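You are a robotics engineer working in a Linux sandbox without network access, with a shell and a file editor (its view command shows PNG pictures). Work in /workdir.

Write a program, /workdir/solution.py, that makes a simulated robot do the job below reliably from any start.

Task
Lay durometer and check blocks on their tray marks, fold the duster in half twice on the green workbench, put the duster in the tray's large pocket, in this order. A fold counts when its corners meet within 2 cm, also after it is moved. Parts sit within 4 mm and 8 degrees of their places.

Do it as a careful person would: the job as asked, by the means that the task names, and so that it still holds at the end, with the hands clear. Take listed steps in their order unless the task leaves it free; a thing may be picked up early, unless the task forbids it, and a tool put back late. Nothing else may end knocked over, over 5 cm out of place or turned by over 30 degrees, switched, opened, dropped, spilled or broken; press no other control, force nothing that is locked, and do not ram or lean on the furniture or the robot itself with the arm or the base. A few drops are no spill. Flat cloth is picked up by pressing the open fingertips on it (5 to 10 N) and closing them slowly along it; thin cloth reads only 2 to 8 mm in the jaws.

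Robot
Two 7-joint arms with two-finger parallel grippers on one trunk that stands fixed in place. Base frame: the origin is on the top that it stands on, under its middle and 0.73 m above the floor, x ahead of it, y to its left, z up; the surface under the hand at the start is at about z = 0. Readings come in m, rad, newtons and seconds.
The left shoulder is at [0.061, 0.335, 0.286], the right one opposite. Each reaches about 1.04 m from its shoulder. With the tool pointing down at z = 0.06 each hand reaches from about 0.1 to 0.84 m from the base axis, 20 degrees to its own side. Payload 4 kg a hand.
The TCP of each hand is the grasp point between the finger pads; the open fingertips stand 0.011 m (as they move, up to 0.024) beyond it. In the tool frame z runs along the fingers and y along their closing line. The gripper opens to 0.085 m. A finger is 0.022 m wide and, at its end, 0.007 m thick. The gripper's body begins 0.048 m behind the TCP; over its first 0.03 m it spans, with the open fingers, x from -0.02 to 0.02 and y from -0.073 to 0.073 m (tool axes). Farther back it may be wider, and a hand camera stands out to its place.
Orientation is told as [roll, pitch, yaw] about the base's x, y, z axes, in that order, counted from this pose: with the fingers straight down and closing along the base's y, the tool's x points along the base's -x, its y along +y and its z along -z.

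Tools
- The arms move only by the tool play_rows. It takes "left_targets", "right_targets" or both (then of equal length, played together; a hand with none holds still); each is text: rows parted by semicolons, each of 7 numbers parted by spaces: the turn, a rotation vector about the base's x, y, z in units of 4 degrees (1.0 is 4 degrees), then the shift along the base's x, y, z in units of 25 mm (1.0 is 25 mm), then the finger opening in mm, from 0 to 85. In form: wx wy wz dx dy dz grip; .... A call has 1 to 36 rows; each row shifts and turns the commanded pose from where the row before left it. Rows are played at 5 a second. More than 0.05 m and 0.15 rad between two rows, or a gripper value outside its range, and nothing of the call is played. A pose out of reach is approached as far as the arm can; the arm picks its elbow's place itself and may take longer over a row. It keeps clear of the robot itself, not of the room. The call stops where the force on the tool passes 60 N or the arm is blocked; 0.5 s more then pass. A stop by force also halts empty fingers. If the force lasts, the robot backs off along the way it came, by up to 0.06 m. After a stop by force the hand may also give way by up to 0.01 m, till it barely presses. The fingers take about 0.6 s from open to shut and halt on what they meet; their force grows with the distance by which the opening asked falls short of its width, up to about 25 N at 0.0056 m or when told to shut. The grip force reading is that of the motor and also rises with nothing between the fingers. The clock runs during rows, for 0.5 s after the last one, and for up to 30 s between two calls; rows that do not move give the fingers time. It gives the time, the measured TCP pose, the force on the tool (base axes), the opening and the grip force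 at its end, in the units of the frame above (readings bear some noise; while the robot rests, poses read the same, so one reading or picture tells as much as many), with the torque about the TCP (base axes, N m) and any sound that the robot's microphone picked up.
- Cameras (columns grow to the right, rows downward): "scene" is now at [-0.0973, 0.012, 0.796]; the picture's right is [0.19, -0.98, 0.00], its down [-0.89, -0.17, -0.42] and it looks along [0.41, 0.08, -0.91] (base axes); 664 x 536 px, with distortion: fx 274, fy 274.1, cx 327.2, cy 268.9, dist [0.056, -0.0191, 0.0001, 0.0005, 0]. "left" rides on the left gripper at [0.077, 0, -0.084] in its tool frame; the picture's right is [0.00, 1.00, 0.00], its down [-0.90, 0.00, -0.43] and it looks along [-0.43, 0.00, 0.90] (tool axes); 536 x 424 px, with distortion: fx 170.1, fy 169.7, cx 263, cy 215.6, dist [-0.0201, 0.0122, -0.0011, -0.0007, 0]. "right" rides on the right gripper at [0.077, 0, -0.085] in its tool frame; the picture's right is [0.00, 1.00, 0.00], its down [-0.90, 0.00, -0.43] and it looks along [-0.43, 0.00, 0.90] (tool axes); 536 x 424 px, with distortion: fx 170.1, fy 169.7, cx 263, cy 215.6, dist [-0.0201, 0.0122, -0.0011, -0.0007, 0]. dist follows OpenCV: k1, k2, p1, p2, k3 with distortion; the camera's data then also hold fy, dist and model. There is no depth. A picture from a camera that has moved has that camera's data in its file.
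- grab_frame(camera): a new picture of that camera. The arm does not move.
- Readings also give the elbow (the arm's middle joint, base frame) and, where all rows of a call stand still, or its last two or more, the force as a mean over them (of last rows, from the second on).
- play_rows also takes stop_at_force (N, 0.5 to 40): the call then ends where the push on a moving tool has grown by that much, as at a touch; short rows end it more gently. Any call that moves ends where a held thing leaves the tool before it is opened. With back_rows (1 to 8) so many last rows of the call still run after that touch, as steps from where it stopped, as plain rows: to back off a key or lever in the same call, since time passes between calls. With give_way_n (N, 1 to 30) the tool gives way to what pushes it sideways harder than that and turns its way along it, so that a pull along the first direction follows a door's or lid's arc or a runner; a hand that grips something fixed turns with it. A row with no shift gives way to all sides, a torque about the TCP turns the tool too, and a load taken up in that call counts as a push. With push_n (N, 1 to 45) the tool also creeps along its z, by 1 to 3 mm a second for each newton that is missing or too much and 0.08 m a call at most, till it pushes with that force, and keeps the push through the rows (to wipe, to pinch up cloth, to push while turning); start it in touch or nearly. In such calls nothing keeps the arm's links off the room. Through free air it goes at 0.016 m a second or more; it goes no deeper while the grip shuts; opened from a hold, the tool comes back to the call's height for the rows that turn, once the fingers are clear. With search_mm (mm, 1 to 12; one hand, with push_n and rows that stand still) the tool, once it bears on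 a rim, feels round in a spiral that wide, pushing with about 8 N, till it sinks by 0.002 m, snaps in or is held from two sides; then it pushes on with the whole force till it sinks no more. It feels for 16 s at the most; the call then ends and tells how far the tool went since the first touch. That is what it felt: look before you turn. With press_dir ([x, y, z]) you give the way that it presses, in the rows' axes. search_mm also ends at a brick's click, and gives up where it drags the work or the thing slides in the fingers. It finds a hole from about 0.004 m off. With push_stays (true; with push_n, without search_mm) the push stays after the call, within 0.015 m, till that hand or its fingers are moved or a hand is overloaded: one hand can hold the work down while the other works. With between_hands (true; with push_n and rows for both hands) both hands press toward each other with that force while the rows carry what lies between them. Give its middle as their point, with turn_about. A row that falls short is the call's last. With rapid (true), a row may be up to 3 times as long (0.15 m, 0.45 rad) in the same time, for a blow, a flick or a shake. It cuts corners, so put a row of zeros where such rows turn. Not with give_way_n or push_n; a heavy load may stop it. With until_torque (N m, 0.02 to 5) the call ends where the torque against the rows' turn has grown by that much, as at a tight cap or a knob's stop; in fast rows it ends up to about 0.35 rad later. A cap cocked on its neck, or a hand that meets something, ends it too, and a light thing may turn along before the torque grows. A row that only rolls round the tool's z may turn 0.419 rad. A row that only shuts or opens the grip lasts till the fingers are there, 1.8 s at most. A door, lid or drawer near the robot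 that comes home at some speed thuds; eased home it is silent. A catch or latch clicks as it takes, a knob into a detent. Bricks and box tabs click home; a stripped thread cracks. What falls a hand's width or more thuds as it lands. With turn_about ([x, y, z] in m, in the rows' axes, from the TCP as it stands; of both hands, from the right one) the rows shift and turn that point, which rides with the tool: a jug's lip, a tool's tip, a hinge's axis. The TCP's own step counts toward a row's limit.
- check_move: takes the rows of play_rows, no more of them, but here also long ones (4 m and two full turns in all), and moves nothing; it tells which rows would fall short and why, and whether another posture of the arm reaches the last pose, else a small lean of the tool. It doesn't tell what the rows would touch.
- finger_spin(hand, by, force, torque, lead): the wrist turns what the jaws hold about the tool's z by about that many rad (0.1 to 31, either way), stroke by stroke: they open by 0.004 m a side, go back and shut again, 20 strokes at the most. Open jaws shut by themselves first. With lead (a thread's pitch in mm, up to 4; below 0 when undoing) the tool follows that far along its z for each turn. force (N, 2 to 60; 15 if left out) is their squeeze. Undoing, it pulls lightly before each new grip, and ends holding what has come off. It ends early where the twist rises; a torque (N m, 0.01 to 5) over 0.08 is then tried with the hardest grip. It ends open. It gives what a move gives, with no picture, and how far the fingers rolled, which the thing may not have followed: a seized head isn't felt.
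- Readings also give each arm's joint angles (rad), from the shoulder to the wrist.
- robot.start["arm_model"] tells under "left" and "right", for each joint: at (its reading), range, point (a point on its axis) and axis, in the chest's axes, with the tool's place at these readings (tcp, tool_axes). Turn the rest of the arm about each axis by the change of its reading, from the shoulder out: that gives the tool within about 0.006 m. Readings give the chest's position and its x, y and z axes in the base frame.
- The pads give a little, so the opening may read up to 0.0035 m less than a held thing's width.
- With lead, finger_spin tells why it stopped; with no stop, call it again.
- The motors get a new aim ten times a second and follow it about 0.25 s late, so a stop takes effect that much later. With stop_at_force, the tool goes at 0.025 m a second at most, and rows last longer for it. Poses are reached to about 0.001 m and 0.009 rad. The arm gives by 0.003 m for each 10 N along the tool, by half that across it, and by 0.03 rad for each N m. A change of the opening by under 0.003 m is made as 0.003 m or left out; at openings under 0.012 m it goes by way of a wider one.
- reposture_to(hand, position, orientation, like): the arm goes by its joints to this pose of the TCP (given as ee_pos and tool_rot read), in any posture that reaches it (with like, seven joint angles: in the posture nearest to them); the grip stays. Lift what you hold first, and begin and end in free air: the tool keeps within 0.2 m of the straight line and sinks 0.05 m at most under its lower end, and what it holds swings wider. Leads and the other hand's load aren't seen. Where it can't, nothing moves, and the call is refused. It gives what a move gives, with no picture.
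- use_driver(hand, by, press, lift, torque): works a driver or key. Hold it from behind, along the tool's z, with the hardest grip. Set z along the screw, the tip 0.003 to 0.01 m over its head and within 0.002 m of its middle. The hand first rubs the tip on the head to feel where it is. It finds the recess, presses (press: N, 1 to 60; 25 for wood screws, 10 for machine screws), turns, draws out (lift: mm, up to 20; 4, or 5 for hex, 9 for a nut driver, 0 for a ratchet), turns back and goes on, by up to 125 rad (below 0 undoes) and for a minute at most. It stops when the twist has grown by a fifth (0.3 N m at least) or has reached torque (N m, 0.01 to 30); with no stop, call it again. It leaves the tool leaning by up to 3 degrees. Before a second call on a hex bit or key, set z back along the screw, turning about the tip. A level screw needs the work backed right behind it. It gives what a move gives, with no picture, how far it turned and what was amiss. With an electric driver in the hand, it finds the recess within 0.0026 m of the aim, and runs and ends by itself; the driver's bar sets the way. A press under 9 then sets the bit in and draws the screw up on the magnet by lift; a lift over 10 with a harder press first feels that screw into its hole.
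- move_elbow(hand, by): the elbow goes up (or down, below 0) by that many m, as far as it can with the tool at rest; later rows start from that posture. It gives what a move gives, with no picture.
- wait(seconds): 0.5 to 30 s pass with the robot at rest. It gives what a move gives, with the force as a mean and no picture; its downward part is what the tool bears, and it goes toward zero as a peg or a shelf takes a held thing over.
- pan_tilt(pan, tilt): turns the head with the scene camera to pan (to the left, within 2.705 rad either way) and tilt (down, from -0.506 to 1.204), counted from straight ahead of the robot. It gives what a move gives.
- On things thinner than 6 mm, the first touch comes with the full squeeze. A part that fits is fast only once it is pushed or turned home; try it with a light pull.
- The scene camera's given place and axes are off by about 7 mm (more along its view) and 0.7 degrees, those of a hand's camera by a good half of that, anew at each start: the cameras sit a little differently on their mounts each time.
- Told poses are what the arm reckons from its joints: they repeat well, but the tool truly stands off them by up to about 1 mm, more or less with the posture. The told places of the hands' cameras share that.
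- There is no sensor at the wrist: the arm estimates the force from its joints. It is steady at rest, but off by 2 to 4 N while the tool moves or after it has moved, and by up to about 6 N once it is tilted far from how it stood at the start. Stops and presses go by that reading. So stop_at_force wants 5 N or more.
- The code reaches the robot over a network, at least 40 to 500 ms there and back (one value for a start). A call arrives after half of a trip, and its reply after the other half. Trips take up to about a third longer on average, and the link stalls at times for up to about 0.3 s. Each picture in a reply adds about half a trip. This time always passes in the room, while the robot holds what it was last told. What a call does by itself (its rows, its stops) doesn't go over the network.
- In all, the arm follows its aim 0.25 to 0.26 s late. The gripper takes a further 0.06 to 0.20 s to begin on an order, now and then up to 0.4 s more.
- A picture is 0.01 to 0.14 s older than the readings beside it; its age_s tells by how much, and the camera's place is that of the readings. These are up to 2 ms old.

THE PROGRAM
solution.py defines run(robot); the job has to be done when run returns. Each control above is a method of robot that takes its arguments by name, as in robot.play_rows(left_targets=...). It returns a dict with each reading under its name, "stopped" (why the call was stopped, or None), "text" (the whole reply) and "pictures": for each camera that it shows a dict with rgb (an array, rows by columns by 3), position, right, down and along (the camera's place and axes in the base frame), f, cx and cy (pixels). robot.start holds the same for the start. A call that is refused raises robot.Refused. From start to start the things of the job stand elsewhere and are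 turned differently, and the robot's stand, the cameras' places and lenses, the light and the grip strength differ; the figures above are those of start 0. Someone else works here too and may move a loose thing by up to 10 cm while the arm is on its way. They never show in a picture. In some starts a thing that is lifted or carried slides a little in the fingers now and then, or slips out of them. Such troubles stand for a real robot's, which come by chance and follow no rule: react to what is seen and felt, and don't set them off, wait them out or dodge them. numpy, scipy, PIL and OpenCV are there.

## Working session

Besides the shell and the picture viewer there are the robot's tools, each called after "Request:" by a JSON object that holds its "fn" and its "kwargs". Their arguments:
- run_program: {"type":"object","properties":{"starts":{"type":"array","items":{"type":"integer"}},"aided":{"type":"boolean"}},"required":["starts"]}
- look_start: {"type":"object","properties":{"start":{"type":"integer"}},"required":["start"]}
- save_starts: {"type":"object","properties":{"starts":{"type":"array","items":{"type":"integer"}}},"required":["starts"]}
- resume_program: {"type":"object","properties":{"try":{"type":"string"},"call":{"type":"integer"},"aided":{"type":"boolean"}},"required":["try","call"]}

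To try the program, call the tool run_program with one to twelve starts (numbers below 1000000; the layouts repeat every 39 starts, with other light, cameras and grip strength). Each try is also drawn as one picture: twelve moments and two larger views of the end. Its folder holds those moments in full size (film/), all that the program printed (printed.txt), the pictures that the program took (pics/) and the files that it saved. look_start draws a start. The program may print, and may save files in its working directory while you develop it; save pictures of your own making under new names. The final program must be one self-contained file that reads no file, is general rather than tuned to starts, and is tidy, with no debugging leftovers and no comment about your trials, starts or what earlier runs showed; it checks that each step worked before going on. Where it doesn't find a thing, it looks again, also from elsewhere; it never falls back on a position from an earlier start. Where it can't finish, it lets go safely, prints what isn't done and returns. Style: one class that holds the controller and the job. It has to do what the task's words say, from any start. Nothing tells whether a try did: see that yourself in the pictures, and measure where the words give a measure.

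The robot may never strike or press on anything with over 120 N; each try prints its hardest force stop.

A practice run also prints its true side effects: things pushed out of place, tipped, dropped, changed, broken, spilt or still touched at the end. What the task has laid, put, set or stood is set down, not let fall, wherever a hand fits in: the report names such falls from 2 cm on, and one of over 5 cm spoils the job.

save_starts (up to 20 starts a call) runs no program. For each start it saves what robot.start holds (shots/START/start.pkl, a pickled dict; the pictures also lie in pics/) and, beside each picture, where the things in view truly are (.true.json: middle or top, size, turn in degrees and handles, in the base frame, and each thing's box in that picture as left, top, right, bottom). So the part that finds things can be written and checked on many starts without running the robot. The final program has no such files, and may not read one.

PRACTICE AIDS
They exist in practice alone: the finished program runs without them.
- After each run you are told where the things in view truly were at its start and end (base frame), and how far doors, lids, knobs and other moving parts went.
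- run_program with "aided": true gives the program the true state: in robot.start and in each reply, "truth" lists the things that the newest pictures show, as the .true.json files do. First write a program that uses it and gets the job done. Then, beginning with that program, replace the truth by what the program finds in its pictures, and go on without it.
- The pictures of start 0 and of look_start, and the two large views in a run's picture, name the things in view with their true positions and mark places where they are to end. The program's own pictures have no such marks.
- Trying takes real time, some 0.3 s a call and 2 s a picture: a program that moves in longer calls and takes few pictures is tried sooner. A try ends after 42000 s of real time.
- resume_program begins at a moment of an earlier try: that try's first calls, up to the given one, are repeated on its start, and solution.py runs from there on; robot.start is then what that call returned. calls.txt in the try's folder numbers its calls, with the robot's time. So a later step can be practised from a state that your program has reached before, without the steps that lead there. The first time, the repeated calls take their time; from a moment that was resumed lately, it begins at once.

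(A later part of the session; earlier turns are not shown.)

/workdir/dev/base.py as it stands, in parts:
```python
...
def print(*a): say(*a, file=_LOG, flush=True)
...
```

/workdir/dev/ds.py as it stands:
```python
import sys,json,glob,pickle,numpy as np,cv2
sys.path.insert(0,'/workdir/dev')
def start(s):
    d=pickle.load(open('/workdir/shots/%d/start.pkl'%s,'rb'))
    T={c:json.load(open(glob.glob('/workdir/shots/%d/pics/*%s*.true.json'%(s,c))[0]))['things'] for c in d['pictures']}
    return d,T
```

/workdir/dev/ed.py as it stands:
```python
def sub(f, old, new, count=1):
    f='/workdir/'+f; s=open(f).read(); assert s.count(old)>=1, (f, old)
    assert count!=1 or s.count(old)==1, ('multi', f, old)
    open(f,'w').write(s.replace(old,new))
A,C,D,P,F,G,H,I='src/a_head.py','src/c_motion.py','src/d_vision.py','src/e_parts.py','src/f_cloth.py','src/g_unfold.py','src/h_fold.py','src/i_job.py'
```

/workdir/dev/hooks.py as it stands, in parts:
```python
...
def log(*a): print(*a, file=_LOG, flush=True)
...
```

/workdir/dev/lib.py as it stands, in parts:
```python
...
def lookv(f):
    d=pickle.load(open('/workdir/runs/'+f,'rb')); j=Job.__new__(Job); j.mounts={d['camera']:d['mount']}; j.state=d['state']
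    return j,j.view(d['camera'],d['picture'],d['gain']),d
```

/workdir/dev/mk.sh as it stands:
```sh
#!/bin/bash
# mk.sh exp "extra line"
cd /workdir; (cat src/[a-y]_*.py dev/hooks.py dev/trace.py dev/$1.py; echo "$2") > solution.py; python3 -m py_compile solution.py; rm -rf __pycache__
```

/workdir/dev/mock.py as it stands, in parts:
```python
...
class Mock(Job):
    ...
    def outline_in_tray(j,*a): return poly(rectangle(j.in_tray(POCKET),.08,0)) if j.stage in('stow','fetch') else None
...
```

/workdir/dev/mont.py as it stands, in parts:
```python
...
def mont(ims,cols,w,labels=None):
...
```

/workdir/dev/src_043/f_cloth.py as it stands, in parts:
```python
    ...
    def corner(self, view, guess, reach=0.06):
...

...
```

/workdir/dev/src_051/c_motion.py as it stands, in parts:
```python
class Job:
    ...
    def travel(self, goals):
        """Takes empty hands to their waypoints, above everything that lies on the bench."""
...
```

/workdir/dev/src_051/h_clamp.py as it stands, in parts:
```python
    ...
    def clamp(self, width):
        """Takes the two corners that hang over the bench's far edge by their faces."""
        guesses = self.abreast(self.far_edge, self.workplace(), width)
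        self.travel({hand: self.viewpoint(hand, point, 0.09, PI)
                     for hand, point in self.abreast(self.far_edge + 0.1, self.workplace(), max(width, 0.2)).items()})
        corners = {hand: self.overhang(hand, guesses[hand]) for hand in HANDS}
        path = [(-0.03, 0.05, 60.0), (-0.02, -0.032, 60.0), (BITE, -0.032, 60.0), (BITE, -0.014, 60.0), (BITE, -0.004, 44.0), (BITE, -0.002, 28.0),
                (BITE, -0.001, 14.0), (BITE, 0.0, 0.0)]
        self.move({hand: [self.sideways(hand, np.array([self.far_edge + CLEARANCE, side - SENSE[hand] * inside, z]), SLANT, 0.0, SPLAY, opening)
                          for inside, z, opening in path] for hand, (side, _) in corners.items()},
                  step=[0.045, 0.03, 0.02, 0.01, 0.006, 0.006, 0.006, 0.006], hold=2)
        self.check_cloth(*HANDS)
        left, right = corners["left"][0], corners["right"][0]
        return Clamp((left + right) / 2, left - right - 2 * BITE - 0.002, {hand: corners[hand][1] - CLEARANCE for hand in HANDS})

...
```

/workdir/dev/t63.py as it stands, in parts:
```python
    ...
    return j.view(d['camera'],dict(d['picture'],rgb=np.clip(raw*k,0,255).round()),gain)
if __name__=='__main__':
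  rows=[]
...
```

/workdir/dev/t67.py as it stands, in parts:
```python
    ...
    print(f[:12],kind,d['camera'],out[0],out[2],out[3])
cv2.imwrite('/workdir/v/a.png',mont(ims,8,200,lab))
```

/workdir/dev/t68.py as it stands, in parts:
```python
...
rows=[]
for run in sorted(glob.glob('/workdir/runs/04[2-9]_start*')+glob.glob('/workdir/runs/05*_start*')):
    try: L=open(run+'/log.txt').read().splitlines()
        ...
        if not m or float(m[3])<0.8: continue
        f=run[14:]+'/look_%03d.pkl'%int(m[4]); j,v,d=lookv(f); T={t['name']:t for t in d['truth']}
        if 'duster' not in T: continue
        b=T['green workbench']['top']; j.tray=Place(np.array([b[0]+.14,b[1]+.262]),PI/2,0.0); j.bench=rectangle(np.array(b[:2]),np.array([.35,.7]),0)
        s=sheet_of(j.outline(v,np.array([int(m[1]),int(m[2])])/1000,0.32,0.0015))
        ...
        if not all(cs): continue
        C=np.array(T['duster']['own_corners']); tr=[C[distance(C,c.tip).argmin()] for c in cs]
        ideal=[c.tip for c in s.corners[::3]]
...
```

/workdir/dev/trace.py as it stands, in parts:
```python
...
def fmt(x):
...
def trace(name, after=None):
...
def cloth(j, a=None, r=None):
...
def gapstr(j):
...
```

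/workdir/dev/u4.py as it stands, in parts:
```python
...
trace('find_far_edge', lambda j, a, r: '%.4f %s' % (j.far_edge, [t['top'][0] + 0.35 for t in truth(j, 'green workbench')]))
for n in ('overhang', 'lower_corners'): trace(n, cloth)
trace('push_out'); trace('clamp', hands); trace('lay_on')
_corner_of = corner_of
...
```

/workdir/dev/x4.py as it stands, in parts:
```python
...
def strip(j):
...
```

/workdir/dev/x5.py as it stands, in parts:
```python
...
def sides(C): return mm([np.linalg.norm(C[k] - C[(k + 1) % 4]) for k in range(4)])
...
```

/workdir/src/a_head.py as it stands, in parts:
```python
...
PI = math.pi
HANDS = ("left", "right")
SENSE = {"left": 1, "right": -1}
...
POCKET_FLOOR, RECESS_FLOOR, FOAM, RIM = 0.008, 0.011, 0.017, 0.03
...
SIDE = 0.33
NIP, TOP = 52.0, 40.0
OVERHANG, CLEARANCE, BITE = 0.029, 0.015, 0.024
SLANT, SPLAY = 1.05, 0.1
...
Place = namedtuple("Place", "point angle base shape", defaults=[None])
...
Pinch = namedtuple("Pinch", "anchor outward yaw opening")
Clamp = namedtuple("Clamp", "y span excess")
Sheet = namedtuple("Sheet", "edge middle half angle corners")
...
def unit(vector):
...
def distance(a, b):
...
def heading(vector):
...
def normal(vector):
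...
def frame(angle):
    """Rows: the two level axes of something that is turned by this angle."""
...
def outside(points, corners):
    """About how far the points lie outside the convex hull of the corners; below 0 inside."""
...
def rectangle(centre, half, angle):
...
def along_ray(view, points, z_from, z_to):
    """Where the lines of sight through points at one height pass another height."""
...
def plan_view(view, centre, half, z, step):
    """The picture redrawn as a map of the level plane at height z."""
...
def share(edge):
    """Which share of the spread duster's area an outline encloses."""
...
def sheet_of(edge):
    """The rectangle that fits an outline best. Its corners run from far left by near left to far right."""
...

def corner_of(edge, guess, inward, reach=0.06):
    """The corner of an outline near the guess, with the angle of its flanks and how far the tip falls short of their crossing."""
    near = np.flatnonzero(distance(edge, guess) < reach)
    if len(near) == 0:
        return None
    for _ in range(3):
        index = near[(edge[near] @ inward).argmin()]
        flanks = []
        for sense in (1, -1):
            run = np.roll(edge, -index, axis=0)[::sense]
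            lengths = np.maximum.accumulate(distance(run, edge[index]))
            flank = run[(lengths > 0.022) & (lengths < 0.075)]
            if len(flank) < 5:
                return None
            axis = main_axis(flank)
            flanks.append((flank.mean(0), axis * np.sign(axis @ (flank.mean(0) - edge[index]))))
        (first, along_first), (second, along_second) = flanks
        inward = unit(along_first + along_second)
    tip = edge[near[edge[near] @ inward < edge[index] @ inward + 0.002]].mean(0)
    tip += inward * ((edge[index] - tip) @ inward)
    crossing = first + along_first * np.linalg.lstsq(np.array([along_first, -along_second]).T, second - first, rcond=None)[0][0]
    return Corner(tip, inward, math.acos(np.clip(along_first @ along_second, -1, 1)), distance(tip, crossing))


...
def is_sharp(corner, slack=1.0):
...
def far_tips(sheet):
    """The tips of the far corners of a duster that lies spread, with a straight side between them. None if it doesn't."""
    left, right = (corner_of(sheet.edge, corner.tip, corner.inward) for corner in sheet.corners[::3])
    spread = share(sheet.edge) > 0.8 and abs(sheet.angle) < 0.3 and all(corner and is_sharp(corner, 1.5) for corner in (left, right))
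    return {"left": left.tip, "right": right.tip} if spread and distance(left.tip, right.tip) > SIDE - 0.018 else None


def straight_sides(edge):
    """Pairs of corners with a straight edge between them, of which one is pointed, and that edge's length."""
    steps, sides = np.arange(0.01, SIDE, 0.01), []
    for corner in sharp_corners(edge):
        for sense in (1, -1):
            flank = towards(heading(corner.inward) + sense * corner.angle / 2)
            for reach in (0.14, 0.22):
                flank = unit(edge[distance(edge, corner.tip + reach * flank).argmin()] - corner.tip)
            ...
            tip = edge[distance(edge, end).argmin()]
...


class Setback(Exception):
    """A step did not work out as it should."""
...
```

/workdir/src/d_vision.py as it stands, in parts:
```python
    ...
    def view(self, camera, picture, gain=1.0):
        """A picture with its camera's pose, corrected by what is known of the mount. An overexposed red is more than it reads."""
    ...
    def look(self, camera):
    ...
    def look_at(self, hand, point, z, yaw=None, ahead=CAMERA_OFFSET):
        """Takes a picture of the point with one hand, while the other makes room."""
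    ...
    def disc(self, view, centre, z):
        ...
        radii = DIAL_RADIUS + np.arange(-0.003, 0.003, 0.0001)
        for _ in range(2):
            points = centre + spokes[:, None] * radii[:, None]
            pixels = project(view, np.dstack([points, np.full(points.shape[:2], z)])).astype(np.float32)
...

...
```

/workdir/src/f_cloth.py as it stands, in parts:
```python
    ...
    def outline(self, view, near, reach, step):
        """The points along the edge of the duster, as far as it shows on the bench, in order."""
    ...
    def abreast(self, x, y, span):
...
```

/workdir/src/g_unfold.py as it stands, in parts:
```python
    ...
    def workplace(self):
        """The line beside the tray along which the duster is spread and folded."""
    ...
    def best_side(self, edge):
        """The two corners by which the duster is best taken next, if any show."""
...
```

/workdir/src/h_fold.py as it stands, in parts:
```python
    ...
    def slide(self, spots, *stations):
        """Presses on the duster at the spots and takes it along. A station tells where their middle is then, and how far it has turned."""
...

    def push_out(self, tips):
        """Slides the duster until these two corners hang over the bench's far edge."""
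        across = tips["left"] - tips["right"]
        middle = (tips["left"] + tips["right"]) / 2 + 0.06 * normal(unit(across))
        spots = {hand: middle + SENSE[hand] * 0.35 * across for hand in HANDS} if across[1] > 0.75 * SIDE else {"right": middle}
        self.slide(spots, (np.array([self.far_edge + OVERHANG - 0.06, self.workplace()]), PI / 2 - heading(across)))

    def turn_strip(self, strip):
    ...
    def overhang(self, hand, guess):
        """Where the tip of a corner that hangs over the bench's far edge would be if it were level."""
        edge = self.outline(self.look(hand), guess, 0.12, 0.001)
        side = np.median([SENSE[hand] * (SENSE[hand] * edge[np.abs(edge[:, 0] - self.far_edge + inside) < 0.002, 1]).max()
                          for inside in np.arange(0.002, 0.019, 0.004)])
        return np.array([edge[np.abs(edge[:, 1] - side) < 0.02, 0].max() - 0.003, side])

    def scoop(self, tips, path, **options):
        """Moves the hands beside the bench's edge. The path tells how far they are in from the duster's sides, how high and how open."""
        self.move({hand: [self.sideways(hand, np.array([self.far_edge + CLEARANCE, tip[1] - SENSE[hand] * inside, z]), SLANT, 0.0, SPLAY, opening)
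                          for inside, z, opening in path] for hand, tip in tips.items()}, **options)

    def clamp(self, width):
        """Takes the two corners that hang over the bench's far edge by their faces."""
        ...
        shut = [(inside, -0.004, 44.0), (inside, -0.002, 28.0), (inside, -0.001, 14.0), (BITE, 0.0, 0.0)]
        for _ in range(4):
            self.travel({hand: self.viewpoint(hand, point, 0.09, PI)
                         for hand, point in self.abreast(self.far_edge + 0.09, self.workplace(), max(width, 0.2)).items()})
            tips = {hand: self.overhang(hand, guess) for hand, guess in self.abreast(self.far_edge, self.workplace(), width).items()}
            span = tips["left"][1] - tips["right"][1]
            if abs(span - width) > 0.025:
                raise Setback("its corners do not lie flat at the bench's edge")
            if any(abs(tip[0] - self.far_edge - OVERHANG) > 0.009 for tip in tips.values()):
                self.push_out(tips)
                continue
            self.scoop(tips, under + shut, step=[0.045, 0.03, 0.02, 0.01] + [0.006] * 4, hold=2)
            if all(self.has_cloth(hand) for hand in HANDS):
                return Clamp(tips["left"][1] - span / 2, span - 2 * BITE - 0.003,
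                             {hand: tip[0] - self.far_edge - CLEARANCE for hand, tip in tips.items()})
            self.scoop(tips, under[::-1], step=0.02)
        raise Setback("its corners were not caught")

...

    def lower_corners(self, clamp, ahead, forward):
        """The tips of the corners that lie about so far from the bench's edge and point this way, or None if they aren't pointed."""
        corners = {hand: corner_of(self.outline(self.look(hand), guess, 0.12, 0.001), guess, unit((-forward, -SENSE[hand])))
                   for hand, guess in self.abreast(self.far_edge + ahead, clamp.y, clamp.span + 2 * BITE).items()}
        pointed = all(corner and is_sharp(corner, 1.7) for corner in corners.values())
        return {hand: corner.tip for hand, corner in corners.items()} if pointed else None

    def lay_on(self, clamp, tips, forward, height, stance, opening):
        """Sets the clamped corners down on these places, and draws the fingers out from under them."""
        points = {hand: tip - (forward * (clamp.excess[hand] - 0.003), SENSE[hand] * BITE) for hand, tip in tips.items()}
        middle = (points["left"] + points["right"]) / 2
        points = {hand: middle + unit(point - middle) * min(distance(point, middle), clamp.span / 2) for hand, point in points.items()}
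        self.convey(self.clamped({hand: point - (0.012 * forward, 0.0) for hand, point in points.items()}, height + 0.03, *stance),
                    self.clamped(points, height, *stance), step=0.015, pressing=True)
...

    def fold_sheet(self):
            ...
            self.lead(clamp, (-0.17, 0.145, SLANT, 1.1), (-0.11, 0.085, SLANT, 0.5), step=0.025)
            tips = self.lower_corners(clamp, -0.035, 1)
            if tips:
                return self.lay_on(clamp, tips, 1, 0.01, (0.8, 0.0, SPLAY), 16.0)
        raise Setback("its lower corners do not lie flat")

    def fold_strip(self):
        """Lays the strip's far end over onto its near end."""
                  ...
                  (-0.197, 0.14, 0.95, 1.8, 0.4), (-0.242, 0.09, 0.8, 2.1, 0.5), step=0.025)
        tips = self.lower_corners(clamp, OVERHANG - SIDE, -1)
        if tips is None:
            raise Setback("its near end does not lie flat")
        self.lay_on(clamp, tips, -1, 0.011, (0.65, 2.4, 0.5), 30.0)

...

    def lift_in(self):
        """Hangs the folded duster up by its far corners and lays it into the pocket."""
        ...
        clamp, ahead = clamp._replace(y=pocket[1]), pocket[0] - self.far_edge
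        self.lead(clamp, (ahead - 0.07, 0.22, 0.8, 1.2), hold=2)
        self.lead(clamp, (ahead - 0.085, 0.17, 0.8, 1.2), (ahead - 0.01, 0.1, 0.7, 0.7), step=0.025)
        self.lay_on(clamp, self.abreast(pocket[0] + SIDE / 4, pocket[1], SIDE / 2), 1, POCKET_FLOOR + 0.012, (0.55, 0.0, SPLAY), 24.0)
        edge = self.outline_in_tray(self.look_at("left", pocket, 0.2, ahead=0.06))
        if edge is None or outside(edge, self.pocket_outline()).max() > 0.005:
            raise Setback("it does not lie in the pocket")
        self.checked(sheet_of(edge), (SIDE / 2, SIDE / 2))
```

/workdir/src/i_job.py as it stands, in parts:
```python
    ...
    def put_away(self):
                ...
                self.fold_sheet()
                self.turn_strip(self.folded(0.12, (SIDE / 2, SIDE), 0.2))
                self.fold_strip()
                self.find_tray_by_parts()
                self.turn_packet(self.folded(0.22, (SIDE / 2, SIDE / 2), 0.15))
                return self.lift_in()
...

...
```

```bash
cd /workdir/dev; cp -r ../src src_052; python3 - <<'E'
from ed import *
sub(A,'OVERHANG, CLEARANCE, BITE = 0.029, 0.015, 0.024','OVERHANG, CLEARANCE, BITE = 0.026, 0.015, 0.024')
sub(A,'"y span excess"','"y span"')
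sub(A,'''def corner_of(edge, guess, inward, reach=0.06):
    """The corner of an outline near the guess, with the angle of its flanks and how far the tip falls short of their crossing."""
    near = np.flatnonzero(distance(edge, guess) < reach)
''','''def tip_of(points, inward):
    """The middle of the points that lie least far in this direction."""
    tip = points[points @ inward < (points @ inward).min() + 0.002].mean(0)
    return tip - inward * (tip @ inward - (points @ inward).min())


def corner_of(edge, guess, inward, reach=0.06):
    """The corner of an outline near the guess, with the angle of its flanks and how far the tip falls short of their crossing."""
    near = np.flatnonzero(distance(edge, guess) < reach)
''')
sub(A,'''    tip = edge[near[edge[near] @ inward < edge[index] @ inward + 0.002]].mean(0)
    tip += inward * ((edge[index] - tip) @ inward)
''','''    tip = tip_of(edge[near], inward)
''')
sub(A,'''    spread = share(sheet.edge) > 0.8 and abs(sheet.angle) < 0.3 and all(corner and is_sharp(corner, 1.5) for corner in (left, right))
    return {"left": left.tip, "right": right.tip} if spread and distance(left.tip, right.tip) > SIDE - 0.018 else None
''','''    pointed = all(corner and is_sharp(corner, 1.5) and corner.blunt + rough.blunt < 0.018 for corner, rough in zip((left, right), sheet.corners[::3]))
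    spread = pointed and share(sheet.edge) > 0.8 and abs(sheet.angle) < 0.3 and distance(left.tip, right.tip) > SIDE - 0.018
    return {"left": left.tip, "right": right.tip} if spread else None
''')
sub(H,'''    def push_out(self, tips):
        """Slides the duster until these two corners hang over the bench's far edge."""
        across = tips["left"] - tips["right"]
        middle = (tips["left"] + tips["right"]) / 2 + 0.06 * normal(unit(across))
        spots = {hand: middle + SENSE[hand] * 0.35 * across for hand in HANDS} if across[1] > 0.75 * SIDE else {"right": middle}
        self.slide(spots, (np.array([self.far_edge + OVERHANG - 0.06, self.workplace()]), PI / 2 - heading(across)))
''','''    def shift_sheet(self, tips, beyond):
        """Slides the spread duster until its far corners are so far beyond the bench's far edge."""
        across = tips["left"] - tips["right"]
        middle = (tips["left"] + tips["right"]) / 2 + 0.06 * normal(unit(across))
        self.slide({hand: middle + SENSE[hand] * 0.35 * across for hand in HANDS},
                   (np.array([self.far_edge + beyond - 0.06, self.workplace()]), PI / 2 - heading(across)))
''')
sub(H,'''        """Where the tip of a corner that hangs over the bench's far edge would be if it were level."""
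        edge = self.outline(self.look(hand), guess, 0.12, 0.001)
        side = np.median([SENSE[hand] * (SENSE[hand] * edge[np.abs(edge[:, 0] - self.far_edge + inside) < 0.002, 1]).max()
                          for inside in np.arange(0.002, 0.019, 0.004)])
        return np.array([edge[np.abs(edge[:, 1] - side) < 0.02, 0].max() - 0.003, side])
''','''        """Where the duster's side runs over the bench's far edge."""
        edge = self.outline(self.look(hand), guess, 0.12, 0.001)
        side = np.median([SENSE[hand] * (SENSE[hand] * edge[np.abs(edge[:, 0] - self.far_edge + inside) < 0.002, 1]).max()
                          for inside in np.arange(0.002, 0.019, 0.004)])
        if not 0.011 < edge[np.abs(edge[:, 1] - side) < 0.025, 0].max() - self.far_edge < 0.042:
            raise Setback("its corner does not hang over the bench's edge")
        return side
''')
sub(H,'''    def scoop(self, tips, path, **options):''','''    def scoop(self, sides, path, **options):''')
sub(H,'''np.array([self.far_edge + CLEARANCE, tip[1] - SENSE[hand] * inside, z]), SLANT, 0.0, SPLAY, opening)
                          for inside, z, opening in path] for hand, tip in tips.items()}''','''np.array([self.far_edge + CLEARANCE, side - SENSE[hand] * inside, z]), SLANT, 0.0, SPLAY, opening)
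                          for inside, z, opening in path] for hand, side in sides.items()}''')
sub(H,'''        for _ in range(4):
            self.travel({hand: self.viewpoint''','''        for _ in range(2):
            self.travel({hand: self.viewpoint''')
sub(H,'''            tips = {hand: self.overhang(hand, guess) for hand, guess in self.abreast(self.far_edge, self.workplace(), width).items()}
            span = tips["left"][1] - tips["right"][1]
''','''            sides = {hand: self.overhang(hand, guess) for hand, guess in self.abreast(self.far_edge, self.workplace(), width).items()}
            span = sides["left"] - sides["right"]
''')
sub(H,'''            if any(abs(tip[0] - self.far_edge - OVERHANG) > 0.009 for tip in tips.values()):
                self.push_out(tips)
                continue
            self.scoop(tips, under + shut''','''            self.scoop(sides, under + shut''')
sub(H,'''                return Clamp(tips["left"][1] - span / 2, span - 2 * BITE - 0.003,
                             {hand: tip[0] - self.far_edge - CLEARANCE for hand, tip in tips.items()})
            self.scoop(tips, under[::-1], step=0.02)''','''                return Clamp(sides["left"] - span / 2, span - 2 * BITE - 0.003)
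            self.scoop(sides, under[::-1], step=0.02)''')
sub(H,'''    def lower_corners(self, clamp, ahead, forward):
        """The tips of the corners that lie about so far from the bench's edge and point this way, or None if they aren't pointed."""
        corners = {hand: corner_of(self.outline(self.look(hand), guess, 0.12, 0.001), guess, unit((-forward, -SENSE[hand])))
                   for hand, guess in self.abreast(self.far_edge + ahead, clamp.y, clamp.span + 2 * BITE).items()}
        pointed = all(corner and is_sharp(corner, 1.7) for corner in corners.values())
        return {hand: corner.tip for hand, corner in corners.items()} if pointed else None

    def lay_on(self, clamp, tips, forward, height, stance, opening):
        """Sets the clamped corners down on these places, and draws the fingers out from under them."""
        points = {hand: tip - (forward * (clamp.excess[hand] - 0.003), SENSE[hand] * BITE) for hand, tip in tips.items()}
''','''    def lower_corners(self, clamp):
        """The tips of the corners that trail behind the clamped sheet, or None if they aren't flat and pointed."""
        corners = {hand: corner_of(self.outline(self.look(hand), guess, 0.12, 0.001), guess, unit((-1, -SENSE[hand])), 0.075)
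                   for hand, guess in self.abreast(self.far_edge - 0.035, clamp.y, SIDE).items()}
        if not all(corner and is_sharp(corner, 1.7) for corner in corners.values()):
            return None
        tips = {hand: corner.tip for hand, corner in corners.items()}
        return tips if distance(*tips.values()) > SIDE - 0.025 else None

    def near_corners(self, clamp):
        """The tips of the corners at the near end of the clamped strip."""
        tips = {}
        for hand, guess in self.abreast(self.far_edge + OVERHANG - SIDE, clamp.y, SIDE / 2).items():
            edge = self.outline(self.look(hand), guess, 0.12, 0.001)
            tips[hand] = tip_of(edge[distance(edge, guess) < 0.04], unit((1, -SENSE[hand])))
        if abs(distance(*tips.values()) - SIDE / 2) > 0.025:
            raise Setback("its near end does not lie flat")
        return tips

    def lay_on(self, clamp, tips, excess, height, stance, opening):
        """Sets the clamped corners, which reach so far ahead of the fingers, down on these places, and draws the fingers out."""
        points = {hand: tip - (excess, SENSE[hand] * BITE) for hand, tip in tips.items()}
''')
sub(H,'(0.012 * forward, 0.0)','(math.copysign(0.012, excess), 0.0)')
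sub(H,'self.lower_corners(clamp, -0.035, 1)','self.lower_corners(clamp)')
sub(H,'self.lay_on(clamp, tips, 1, 0.01,','self.lay_on(clamp, tips, 0.006, 0.01,')
sub(H,'''        tips = self.lower_corners(clamp, OVERHANG - SIDE, -1)
        if tips is None:
            raise Setback("its near end does not lie flat")
        self.lay_on(clamp, tips, -1, 0.011,''','''        self.lay_on(clamp, self.near_corners(clamp), -0.011, 0.011,''')
sub(H,'''self.abreast(pocket[0] + SIDE / 4, pocket[1], SIDE / 2), 1, POCKET_FLOOR''','''self.abreast(pocket[0] + SIDE / 4, pocket[1], SIDE / 2), 0.018, POCKET_FLOOR''')
sub(I,'self.push_out(tips)','self.shift_sheet(tips, OVERHANG)')
sub(G,'''                if tips:
                    return tips
                corners = self.best_side(sheet.edge) if share(sheet.edge) > 0.42 + 0.15 * min(turns, 3) else None
                if corners:
''','''                if tips and sheet.edge[:, 0].max() < self.far_edge - 0.003:
                    return tips
                corners = self.best_side(sheet.edge) if share(sheet.edge) > 0.42 + 0.15 * min(turns, 3) else None
                if tips:
                    self.shift_sheet(tips, -0.06)
                    sheet = self.sheet(sheet.middle)
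                elif corners:
''')
E
grep -n "fold_strip" -A8 ../src/h_fold.py | head -30; sed -n '/PARTS DONE/,$p' ../runs/052_start81/log.txt | grep 'outline_in_tray' | cut -c150-400
```

```text
130:    def fold_strip(self):
131-        """Lays the strip's far end over onto its near end."""
132-        clamp = self.clamp(SIDE / 2)
133-        self.lead(clamp, (-0.005, 0.035, SLANT, 0.3, SPLAY), (-0.067, 0.105, SLANT, 0.8, 0.2), (-0.137, 0.16, SLANT, 1.3, 0.3),
134-                  (-0.197, 0.14, 0.95, 1.8, 0.4), (-0.242, 0.09, 0.8, 2.1, 0.5), step=0.025)
135-        self.lay_on(clamp, self.near_corners(clamp), -0.011, 0.011, (0.65, 2.4, 0.5), 30.0)
136-
137-    def checked(self, sheet, size):
138-        """A folded duster is no larger than its size, and fills it, only if its corners meet."""

7 -1 -1) 30(2 6 -4) 31(11 6 -2) 32(4 7 -1) max 12 S((385 152) (157 164) a-4 b(10 4 7 1) E0.24) out -0.004
```

```bash
cd /workdir/dev; grep -h 'sheet .*gaps.*max\|outline_in_tray.*gaps.*S(' ../runs/04[7-9]_start*/log.txt ../runs/05*_start*/log.txt | sed -E 's/.*(S\(.*E0\.[0-9]+\)).*top ([0-9.]+).*(max [0-9]+).*/\1 top \2 \3/; s/.*top ([0-9.]+).*(max [0-9]+) (S\(.*)/\3 top \1 \2 POCKET/' | grep 'E0.[2-5]' | cut -c1-120
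```

```text
S((320 37) (197 173) a-20 b(5 36 20 51) E0.27) top 0.066 max 40
S((339 -239) (149 196) a-38 b(29 27 12 41) E0.24) top 0.061 max 77
S((389 -215) (181 138) a-7 b(17 5 4 45) E0.21) top 0.053 max 41
S((298 75) (213 147) a43 b(31 16 14 18) E0.28) top 0.061 max 44
S((465 -30) (166 332) a1 b(6 1 2 4) E0.51) top 0.016 max 12
S((464 -31) (166 331) a1 b(7 2 2 4) E0.51) top 0.016 max 12
S((470 -28) (165 171) a-4 b(9 3 6 1) E0.26) top 0.027 max 40
S((324 395) (151 172) a-3 b(2 10 8 3) E0.24) out -0.016 top 0.034 max 25 POCKET
S((328 -13) (167 170) a-10 b(1 8 5 1) E0.26) top 0.02 max 13
S((324 392) (164 167) a-2 b(4 4 5 6) E0.25) out -0.013 top 0.035 max 12 POCKET
S((337 -306) (170 151) a45 b(16 16 12 5) E0.24) top 0.061 max 11
S((385 -331) (117 211) a-11 b(21 7 9 28) E0.23) top 0.05 max 75
S((376 -311) (118 262) a14 b(10 22 9 43) E0.28) top 0.055 max 54
S((386 -331) (131 215) a-4 b(1 37 5 28) E0.25) top 0.058 max 65
S((386 -331) (130 214) a-4 b(0 37 4 29) E0.25) top 0.058 max 65
S((439 -245) (148 335) a1 b(5 2 2 9) E0.45) top 0.039 max 48
S((384 -217) (183 160) a10 b(2 5 11 15) E0.26) top 0.052 max 73
S((397 -336) (142 205) a7 b(2 6 9 25) E0.27) top 0.05 max 43
S((366 -37) (212 247) a-30 b(14 65 61 2) E0.40) top 0.044 max 0
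S((255 -15) (181 131) a42 b(7 5 26 1) E0.21) top 0.062 max 21
S((362 -282) (178 290) a9 b(9 3 40 56) E0.40) top 0.062 max 0
S((393 -41) (168 332) a0 b(9 1 1 18) E0.51) top 0.019 max 67
S((339 -240) (198 147) a51 b(26 12 39 30) E0.24) top 0.061 max 77
S((390 -304) (241 235) a33 b(2 68 15 69) E0.40) top 0.04 max 39
S((510 -183) (165 332) a-2 b(8 5 1 1) E0.50) top 0.008 max 7
S((391 -188) (167 170) a1 b(1 6 4 1) E0.26) top 0.017 max 10
S((385 152) (157 164) a-4 b(10 4 7 1) E0.24) out -0.004 top 0.038 max 12 POCKET
S((291 69) (199 145) a43 b(22 16 15 8) E0.26) top 0.061 max 44
S((426 -45) (165 331) a-5 b(6 3 3 5) E0.50) top 0.017 max 17
S((326 -39) (196 166) a-1 b(1 8 1 10) E0.30) top 0.039 max 61
S((308 -76) (107 311) a-17 b(7 56 36 14) E0.25) top 0.036 max 63
```

```bash
cd /workdir/dev; cat > t69.py <<'E'
from lib import *
import re
def folded_views(pat):
    out=[]
    for run in sorted(glob.glob('/workdir/runs/'+pat)):
        try: L=open(run+'/log.txt').read().splitlines()
        except: continue
        for l in L:
            m=re.match(r'\d+ sheet .*-> S\(\((-?\d+) (-?\d+)\) \((\d+) (\d+)\) a(-?\d+) b\(([\d ]+)\).* view(\d+).*max (\d+)',l)
            if not m: continue
            w,h=int(m[3]),int(m[4]); b=max(map(int,m[6].split()))
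            if abs(w-165)<19 and min(abs(h-165),abs(h-330))<16 and b<25 and abs(int(m[5]))<15:
                out.append((run[14:]+'/look_%03d.pkl'%int(m[7]),np.array([int(m[1]),int(m[2])])/1000,int(m[8]),w,h))
    return out
def prep(f,c):
    j,v,d=lookv(f); T={t['name']:t for t in d['truth']}
    b=T['green workbench']['top']; j.tray=Place(np.array([b[0]+.14,b[1]+.262]),PI/2,0.0); j.bench=rectangle(np.array(b[:2]),np.array([.35,.7]),0)
    return j,v,d,sheet_of(j.outline(v,c,0.32,0.0015)),np.array(T['duster']['own_corners'])
if __name__=='__main__':
    V=folded_views('04[7-9]_start*')+folded_views('05*_start*'); ims=[];lab=[]
    for f,c,g,w,h in V:
        j,v,d,s,C=prep(f,c); p=plan_view(v,c,(0.1,0.185),0.003,0.0008)
        L=np.log(p.rgb.sum(-1)+0.02); m=outside(p.grid,s.edge)<-0.005
        im=np.clip(128+400*(L-np.median(L[m])),0,255).astype(np.uint8); im=cv2.cvtColor(im,cv2.COLOR_GRAY2BGR)
        for q in C:
            q=along_ray(v,q[:2],q[2],0.003); cv2.circle(im,tuple(((q-p.grid[0,0])/p.step).astype(int)[::-1]),4,(0,0,255),1)
        ims.append(im[::-1,::-1].copy()); lab.append('%s g%d'%(f.replace('start','').replace('look_','')[:-4],g))
    cv2.imwrite('/workdir/v/a.png',mont(ims,3,520,lab))
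E
python3 t69.py
```

```text
(no output)
```

View /workdir/v/a.png

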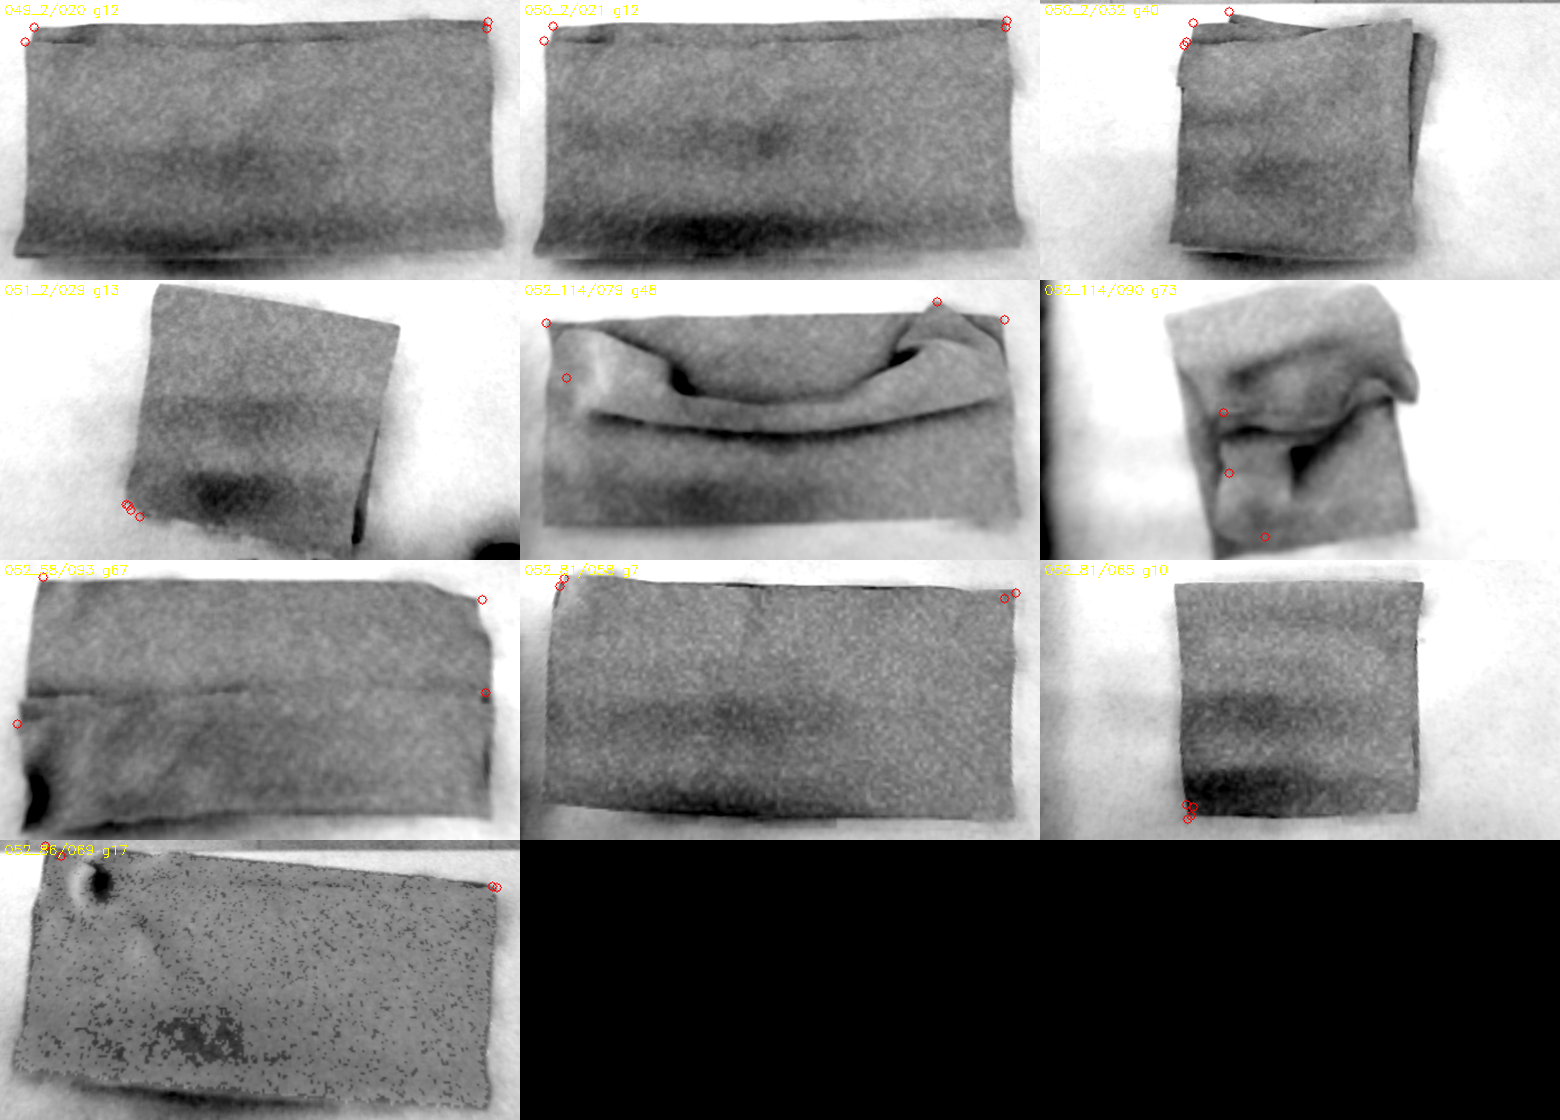

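```bash
cd /workdir/dev; cat > t70.py <<'E'
from t69 import *
def creases(view, edge, z=0.003, inset=0.02):
    plan = plan_view(view, edge.mean(0), np.ptp(edge, axis=0) / 2 + 0.01, z, 0.001)
    shade = np.log(plan.rgb[..., 1] + 0.01)
    x, y = np.mgrid[-16:17, -16:17]
    best=np.zeros(shade.shape,np.float32)
    for angle in np.arange(0, PI, PI / 12):
        along, across = x * math.cos(angle) + y * math.sin(angle), y * math.cos(angle) - x * math.sin(angle)
        bands = [np.exp(-(along / 9) ** 2 - ((across - k) / 1.6) ** 2) for k in (-5, 0, 5)]
        a, b, c = (cv2.filter2D(shade, -1, band / band.sum()) for band in bands)
        best=np.maximum(best,np.minimum(a,c)-b)
    dep=cv2.distanceTransform(cv2.fillPoly(np.zeros(shade.shape,np.uint8),[((edge-plan.grid[0,0])/plan.step).round().astype(np.int32)[:,::-1]],1),cv2.DIST_L2,5)*plan.step
    return best,dep
if __name__=='__main__':
    V=folded_views('04[2-9]_start*')+folded_views('05*_start*'); R=[]
    for f,c,g,w,h in V:
        j,v,d,s,C=prep(f,c); best,dep=creases(v,s.edge)
        if g==0: g=99
        R.append((g,f.replace('start','').replace('look_','')[:-4],w,h,max(k.blunt for k in s.corners),[best[dep>i].max() for i in (0.016,0.02,0.025)],np.percentile(best[dep>0.025],90)))
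    for r in sorted(R): print(r[0],r[1],r[2],r[3],'b%.0f'%(1000*r[4]),(1000*np.array(r[5])).round().astype(int),int(1000*r[6]))
E
python3 t70.py | paste - - | column -t -s$'\t'
```

```text
bash: column: command not found
```

```bash
cd /workdir/dev; python3 t70.py | paste - - 
```

```text
5 046_48/085 164 331 b5 [41 41 41] 15	7 045_5/017 164 332 b13 [36 36 36] 16
7 052_81/058 165 332 b9 [45 40 40] 17	8 046_36/070 164 334 b5 [41 41 41] 14
8 046_46/081 166 332 b10 [48 48 48] 17	9 045_14/024 164 329 b20 [57 46 46] 20
10 045_36/019 163 330 b7 [48 48 48] 16	10 046_57/065 165 328 b7 [49 49 49] 15
10 052_81/065 167 170 b7 [45 45 45] 16	12 049_2/020 166 332 b7 [44 33 33] 14
12 050_2/021 166 331 b8 [45 40 33] 15	13 051_2/029 167 170 b8 [46 46 46] 17
17 052_86/069 165 331 b7 [136 130 115] 14	18 045_6/023 166 331 b9 [84 53 53] 19
18 046_39/063 164 338 b14 [72 72 72] 18	18 046_56/060 164 338 b14 [58 58 58] 20
22 046_36/076 168 172 b7 [36 36 36] 15	27 046_39/073 169 172 b11 [114 114  96] 18
28 046_57/071 166 166 b8 [40 40 40] 15	31 042_13/055 164 333 b4 [286 286 286] 16
31 046_11/074 168 326 b6 [114 114 114] 18	32 046_54/078 164 332 b7 [119 119  43] 16
40 050_2/032 165 171 b9 [135  41  41] 16	48 046_48/091 168 173 b24 [93 86 47] 16
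48 052_114/079 148 335 b10 [297 297 297] 21	52 046_46/107 162 334 b17 [226 226 226] 20
67 052_58/093 168 332 b19 [98 97 96] 14	73 052_114/090 183 160 b8 [128 128 128] 24
```

```bash
cd /workdir/dev; python3 - <<'E'
from ed import *
sub(A,'''def straight_sides(edge):''','''def creasing(view, edge, z):
    """How far the darkest line well inside an outline, of a wrinkle or of a layer's edge, stands out from the grain."""
    plan = plan_view(view, edge.mean(0), np.ptp(edge, axis=0) / 2 + 0.02, z, 0.001)
    shade, lines = np.log(plan.rgb[..., 1] + 0.01), []
    for angle in np.arange(0, PI, PI / 12):
        along, across = np.tensordot(frame(angle), np.mgrid[-16:17, -16:17], 1)
        bands = [np.exp(-(along / 9) ** 2 - ((across - aside) / 1.6) ** 2) for aside in (-5, 0, 5)]
        before, line, after = (cv2.filter2D(shade, -1, band / band.sum()) for band in bands)
        lines.append(np.minimum(before, after) - line)
    lines = np.max(lines, axis=0)[outside(plan.grid, edge) < -0.019]
    return lines.max() / max(np.percentile(lines, 90), 0.015)


def straight_sides(edge):''')
s=open('/workdir/'+H).read(); a=s.index('    def checked('); b=s.index('    def lift_in(')
s=s[:a]+'''    def checked(self, view, edge, z, length):
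        """The corners of a folded duster meet only if it has the right size, fills it and shows no creases."""
        sheet = sheet_of(edge)
        if (np.abs(2 * sheet.half - (SIDE / 2, length)).max() > 0.013 or max(corner.blunt for corner in sheet.corners) > 0.022
                or creasing(view, edge, z) > 5):
            raise Setback("its corners do not meet")
        return sheet

    def folded(self, inside, length, height):
        """The folded duster that lies about so far from the bench's edge, as seen from this height."""
        near = np.array([self.far_edge - inside, self.workplace()])
        view = self.look_at("right", near, height, PI, 0.057)
        return self.checked(view, self.outline(view, near, 0.32, 0.0015), 0.001, length)

'''+s[b:]
open('/workdir/'+H,'w').write(s)
sub(H,'''        edge = self.outline_in_tray(self.look_at("left", pocket, 0.2, ahead=0.06))
''','''        view = self.look_at("left", pocket, 0.2, ahead=0.06)
        edge = self.outline_in_tray(view)
''')
sub(H,'self.checked(sheet_of(edge), (SIDE / 2, SIDE / 2))','self.checked(view, edge, 0.015, SIDE / 2)')
sub(H,'(ahead - 0.085, 0.17, 0.8, 1.2), (ahead - 0.01, 0.1, 0.7, 0.7)','(ahead - 0.105, 0.18, 0.8, 1.2), (ahead - 0.025, 0.1, 0.7, 0.7)')
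sub(H,'(ahead - 0.07, 0.22, 0.8, 1.2), hold=2','(ahead - 0.095, 0.22, 0.8, 1.2), hold=2')
sub(I,'self.folded(0.12, (SIDE / 2, SIDE), 0.2)','self.folded(0.12, SIDE, 0.2)')
sub(I,'self.folded(0.22, (SIDE / 2, SIDE / 2), 0.15)','self.folded(0.22, SIDE / 2, 0.15)')
sub('dev/u4.py',"for n in ('overhang', 'lower_corners'): trace(n, cloth)\ntrace('push_out');","""for n in ('overhang', 'lower_corners', 'near_corners'): trace(n, cloth)
_checked = Job.checked
def checked(j, view, edge, z, length):
    log('%.0f' % j.state['t'], 'checked', fmt(sheet_of(edge)), 'crease %.1f' % creasing(view, edge, z), cloth(j), gapstr(j)); return _checked(j, view, edge, z, length)
Job.checked = checked
trace('shift_sheet');""")
E
cat > t71.py <<'E'
from t69 import *
V=folded_views('04[2-9]_start*')+folded_views('05*_start*'); R=[]
for f,c,g,w,h in V:
    j,v,d,s,C=prep(f,c); R.append((g or 99,round(float(creasing(v,s.edge,0.001)),1)))
print(sorted(R))
for f in ['046_start36/look_079.pkl','046_start39/look_076.pkl','046_start48/look_094.pkl','046_start56/look_077.pkl','046_start57/look_074.pkl','050_start2/look_039.pkl','051_start2/look_035.pkl','052_start81/look_069.pkl']:
    j,v,d=lookv(f); T={t['name']:t for t in d['truth']}; j.tray=Place(np.array(T['wooden kit tray']['centre'][:2]),PI/2,0.0)
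    e=j.outline_in_tray(v); C=np.array(T['duster']['own_corners']); s=sheet_of(e)
    print(f[:12],int(1000*np.linalg.norm(C[:,None]-C,axis=-1).max()),(2000*s.half).round(),round(1000*max(k.blunt for k in s.corners)),round(creasing(v,e,0.015),1))
for f,y in (('052_start86/look_072.pkl',1),('052_start86/look_073.pkl',-1),('052_start81/look_061.pkl',1),('052_start81/look_062.pkl',-1)):
    j,v,d=lookv(f); T={t['name']:t for t in d['truth']}; b=T['green workbench']['top']; j.tray=Place(np.array([b[0]+.14,b[1]+.262]),PI/2,0.0); j.bench=rectangle(np.array(b[:2]),np.array([.35,.7]),0)
    g=np.array([b[0]+.35+.029-SIDE,j.workplace()+y*SIDE/4]); e=j.outline(v,g,0.12,0.001); print(f,tip_of(e[distance(e,g)<0.04],unit((1,-y))),np.array(T['duster']['own_corners'])[:,:2].ravel())
E
python3 t71.py; cat mock.py | head -40; python3 mock.py | tail -8
```

```text
[(5, 2.6), (7, 2.2), (7, 2.6), (8, 2.7), (8, 2.8), (9, 3.4), (10, 2.5), (10, 3.0), (10, 3.2), (12, 2.2), (12, 2.6), (13, 2.7), (17, 9.0), (18, 2.8), (18, 3.8), (18, 3.8), (22, 2.3), (27, 6.1), (28, 2.4), (31, 6.3), (31, 17.5), (32, 7.0), (40, 2.6), (48, 6.0), (48, 14.4), (52, 10.9), (67, 6.4), (73, 5.4)]
046_start36/ 23 [167. 162.] 10 2.4
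046_start39/ 18 [167. 165.] 10 3.7
046_start48/ 55 [165. 178.] 16 4.6
046_start56/ 64 [174. 161.] 14 8.6
046_start57/ 48 [176. 165.] 14 4.4
050_start2/l 151 [151. 172.] 10 3.5
051_start2/l 12 [164. 167.] 6 2.3
052_start81/ 12 [157. 163.] 11 2.8
052_start86/look_072.pkl [0.2249 0.0484] [0.239 0.042 0.226 0.05  0.276 0.031 0.277 0.03 ]
052_start86/look_073.pkl [ 0.2155 -0.113 ] [0.239 0.042 0.226 0.05  0.276 0.031 0.277 0.03 ]
052_start81/look_061.pkl [ 0.3202 -0.1053] [ 0.378 -0.124  0.319 -0.108  0.32  -0.103  0.38  -0.12 ]
052_start81/look_062.pkl [ 0.317  -0.2685] [ 0.378 -0.124  0.319 -0.108  0.32  -0.103  0.381 -0.12 ]
from lib import *
os.chdir('/tmp')
exec(compile(''.join(open('/workdir/dev/%s.py'%n).read() for n in ('hooks','trace','u4')),'dev','exec'),globals())
Job.look=lambda j,c: None
def poly(P):
    P=np.array(P,float); return np.vstack([np.linspace(a,b,max(2,int(distance(a,b)/0.0015)),endpoint=False) for a,b in zip(P,np.roll(P,-1,0))])
def rect(x,y,hx,hy): return poly(rectangle(np.array([x,y]),np.array([hx,hy]),.01))
class Mock(Job):
    def setup(j,xc,yc):
        j.P={h:Job(j.robot).pose(h) for h in HANDS}; j.far_edge=xc+.35; j.bench=rectangle(np.array([xc,yc]),np.array([.35,.55]),0); j.tray=Place(np.array([xc+.14,yc+.262]),PI/2,0)
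        j.shape=poly(rectangle(np.array([xc+.12,yc-.1]),.09,.3)); j.rep={}; j.stage=''; j.state['stopped']=None; j.w=.0019; j.rows=0; j.taut=.26; j.next=[]
    def pose(j,h): return j.P[h].copy()
    def position(j,h): return j.P[h][:3].copy()
    def width(j,h): return max(j.w,j.grip[h]/1000)
    def raise_elbow(j,h): pass
    def look(j,c): return None
    def outline(j,*a): return j.shape
    def outline_in_tray(j,*a): return poly(rectangle(j.in_tray(POCKET),.08,0)) if j.stage in('stow','fetch') else None
    def part(j,v,n,near): return near
    def note(j,h,p,yaw,t):
        r=j.rep.setdefault(j.stage,{}).setdefault(h[0],[0,0,0,9]); r[:3]=max(r[0],np.linalg.norm(t)),max(r[1],j.strain(h,p,t)),max(r[2],abs(yaw-j.easy_yaw(h,p)))
    def move(j,paths,**o):
        for h,path in paths.items():
            for p,y,_,t in path if isinstance(path,list) else [path]:
                if p is not None and t is not None: j.note(h,p,j.P[h][3] if y is None else y,t)
        return Job.move(j,paths,**o)
    def play(j,rows,**o):
        n=len(next(iter(rows.values()))); j.rows+=n+3
        for h,R in rows.items():
            R=np.array(R); assert np.linalg.norm(R[:,3:6],axis=1).max()<=2 and np.linalg.norm(R[:,:3],axis=1).max()*4<=8.59,(j.stage,R)
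            j.P[h]=j.aim[h].copy()
        return True
    def tauten(j,most): return Job.tauten(j,min(most,j.taut))
    def clamp(j,w):
        r=Job.clamp(j,w)
        if j.next: j.shape=j.next.pop(0)
        return r
def script(j):
    j.stage='trail'; e=j.locate(); p=np.array([.36,max(min(j.tray_side()+.02,.12)-.5,-.42)])
    j.shape=poly([p,p+(.1,.17),p+(0,.30),p+(-.1,.17)]); j.taut=.33Traceback (most recent call last):
  File "/workdir/dev/mock.py", line 61, in <module>
    d,T=start(0); j=Mock(Fake(d)); j.setup(xc,yc); script(j)
                                                   ~~~~~~^^^
  File "/workdir/dev/mock.py", line 53, in script
    j.stage='out'; j.push_out(far_tips(s))
                   ^^^^^^^^^^
AttributeError: 'Mock' object has no attribute 'push_out'
```

```bash
cd /workdir/dev; sed -i 's/creasing(view, edge, z) > 5)/creasing(view, edge, z) > 4.4)/' ../src/h_fold.py; sed -n 40,70p mock.py
```

```text
    j.shape=poly([p,p+(.1,.17),p+(0,.30),p+(-.1,.17)]); j.taut=.33
    end=j.draw_out(e.edge)
    oe=j.over_edge
    def over(y,span,length):
        j.shape=nxt(y,span); return oe(y,span,length)
    j.over_edge=over
    nxt=lambda y,span: poly([(.22,y+.2),(.48,y+.02),(.28,y-.2)])
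    j.stage='drape'; j.drape(end)
    near=min(j.far_edge-.33,.25)
    nxt=lambda y,span: poly(rectangle(np.array([near+.13,y]),np.array([.165,.165]),.02))
    j.stage='flat'; s=j.lay_flat(); side=j.best_side(s.edge)
    j.stage='again'; j.take_corners(side); s=j.lay_flat(.25)
    e,y=j.far_edge,j.workplace()
    j.stage='out'; j.push_out(far_tips(s))
    j.stage='f1'; j.shape=rect(e+.032-.165,y,.165,.165); j.next=[rect(e-.035-.0825,y,.0825,.165)]; j.fold_sheet()
    j.stage='turn'; j.turn_strip(j.folded(.12,(SIDE/2,SIDE),.2))
    j.stage='f2'; j.shape=rect(e+.032-.165,y,.165,.0825); j.next=[rect(e-.22,y,.0825,.0825)]; j.fold_strip(); j.find_tray_by_parts()
    j.stage='turn2'; j.turn_packet(j.folded(.22,(SIDE/2,SIDE/2),.15))
    j.stage='stow'; j.shape=rect(e+.032-.0825,y,.0825,.0825); j.lift_in(); j.stage='fetch'; j.locate(); j.stage='end'; j.put_down(); j.grip['left']=0; j.put_down(); j.grip={h:0 for h in HANDS}; j.put_down()
if __name__=='__main__':
  for xc,yc in [(.17,.133),(.27,.133),(.27,-.117),(.17,-.117),(.22,-.167)]:
    d,T=start(0); j=Mock(Fake(d)); j.setup(xc,yc); script(j)
    print(xc,yc,'t',j.rows/5)
    print('   ',' | '.join(k+' '+' '.join('%s:%.2f%s/%.1f'%(h,r[0],'!%.3f'%r[1] if r[1]>.002 else '',r[2]) for h,r in v.items()) for k,v in j.rep.items()))
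```

```bash
cd /workdir/dev; sed -i 's/j.push_out(far_tips(s))/j.shift_sheet(far_tips(s),OVERHANG)/; s/j.folded(.12,(SIDE\/2,SIDE),.2)/j.folded(.12,SIDE,.2)/; s/j.folded(.22,(SIDE\/2,SIDE\/2),.15)/j.folded(.22,SIDE\/2,.15)/; s/^class Mock(Job):/creasing=lambda *a: 2.0\nclass Mock(Job):/' mock.py; python3 mock.py | tail -10 | cut -c1-330; ./mk.sh u4 "LIMIT = 440"
```

```text
Traceback (most recent call last):
  File "/workdir/dev/mock.py", line 62, in <module>
    d,T=start(0); j=Mock(Fake(d)); j.setup(xc,yc); script(j)
                                                   ~~~~~~^^^
  File "/workdir/dev/mock.py", line 56, in script
    j.stage='turn'; j.turn_strip(j.folded(.12,SIDE,.2))
                                 ~~~~~~~~^^^^^^^^^^^^^
  File "sol", line 1570, in folded
  File "dev", line 106, in checked
  File "sol", line 1562, in checked
  File "sol", line 289, in creasing
  File "sol", line 159, in plan_view
  File "sol", line 138, in project
AttributeError: 'NoneType' object has no attribute 'place'
```

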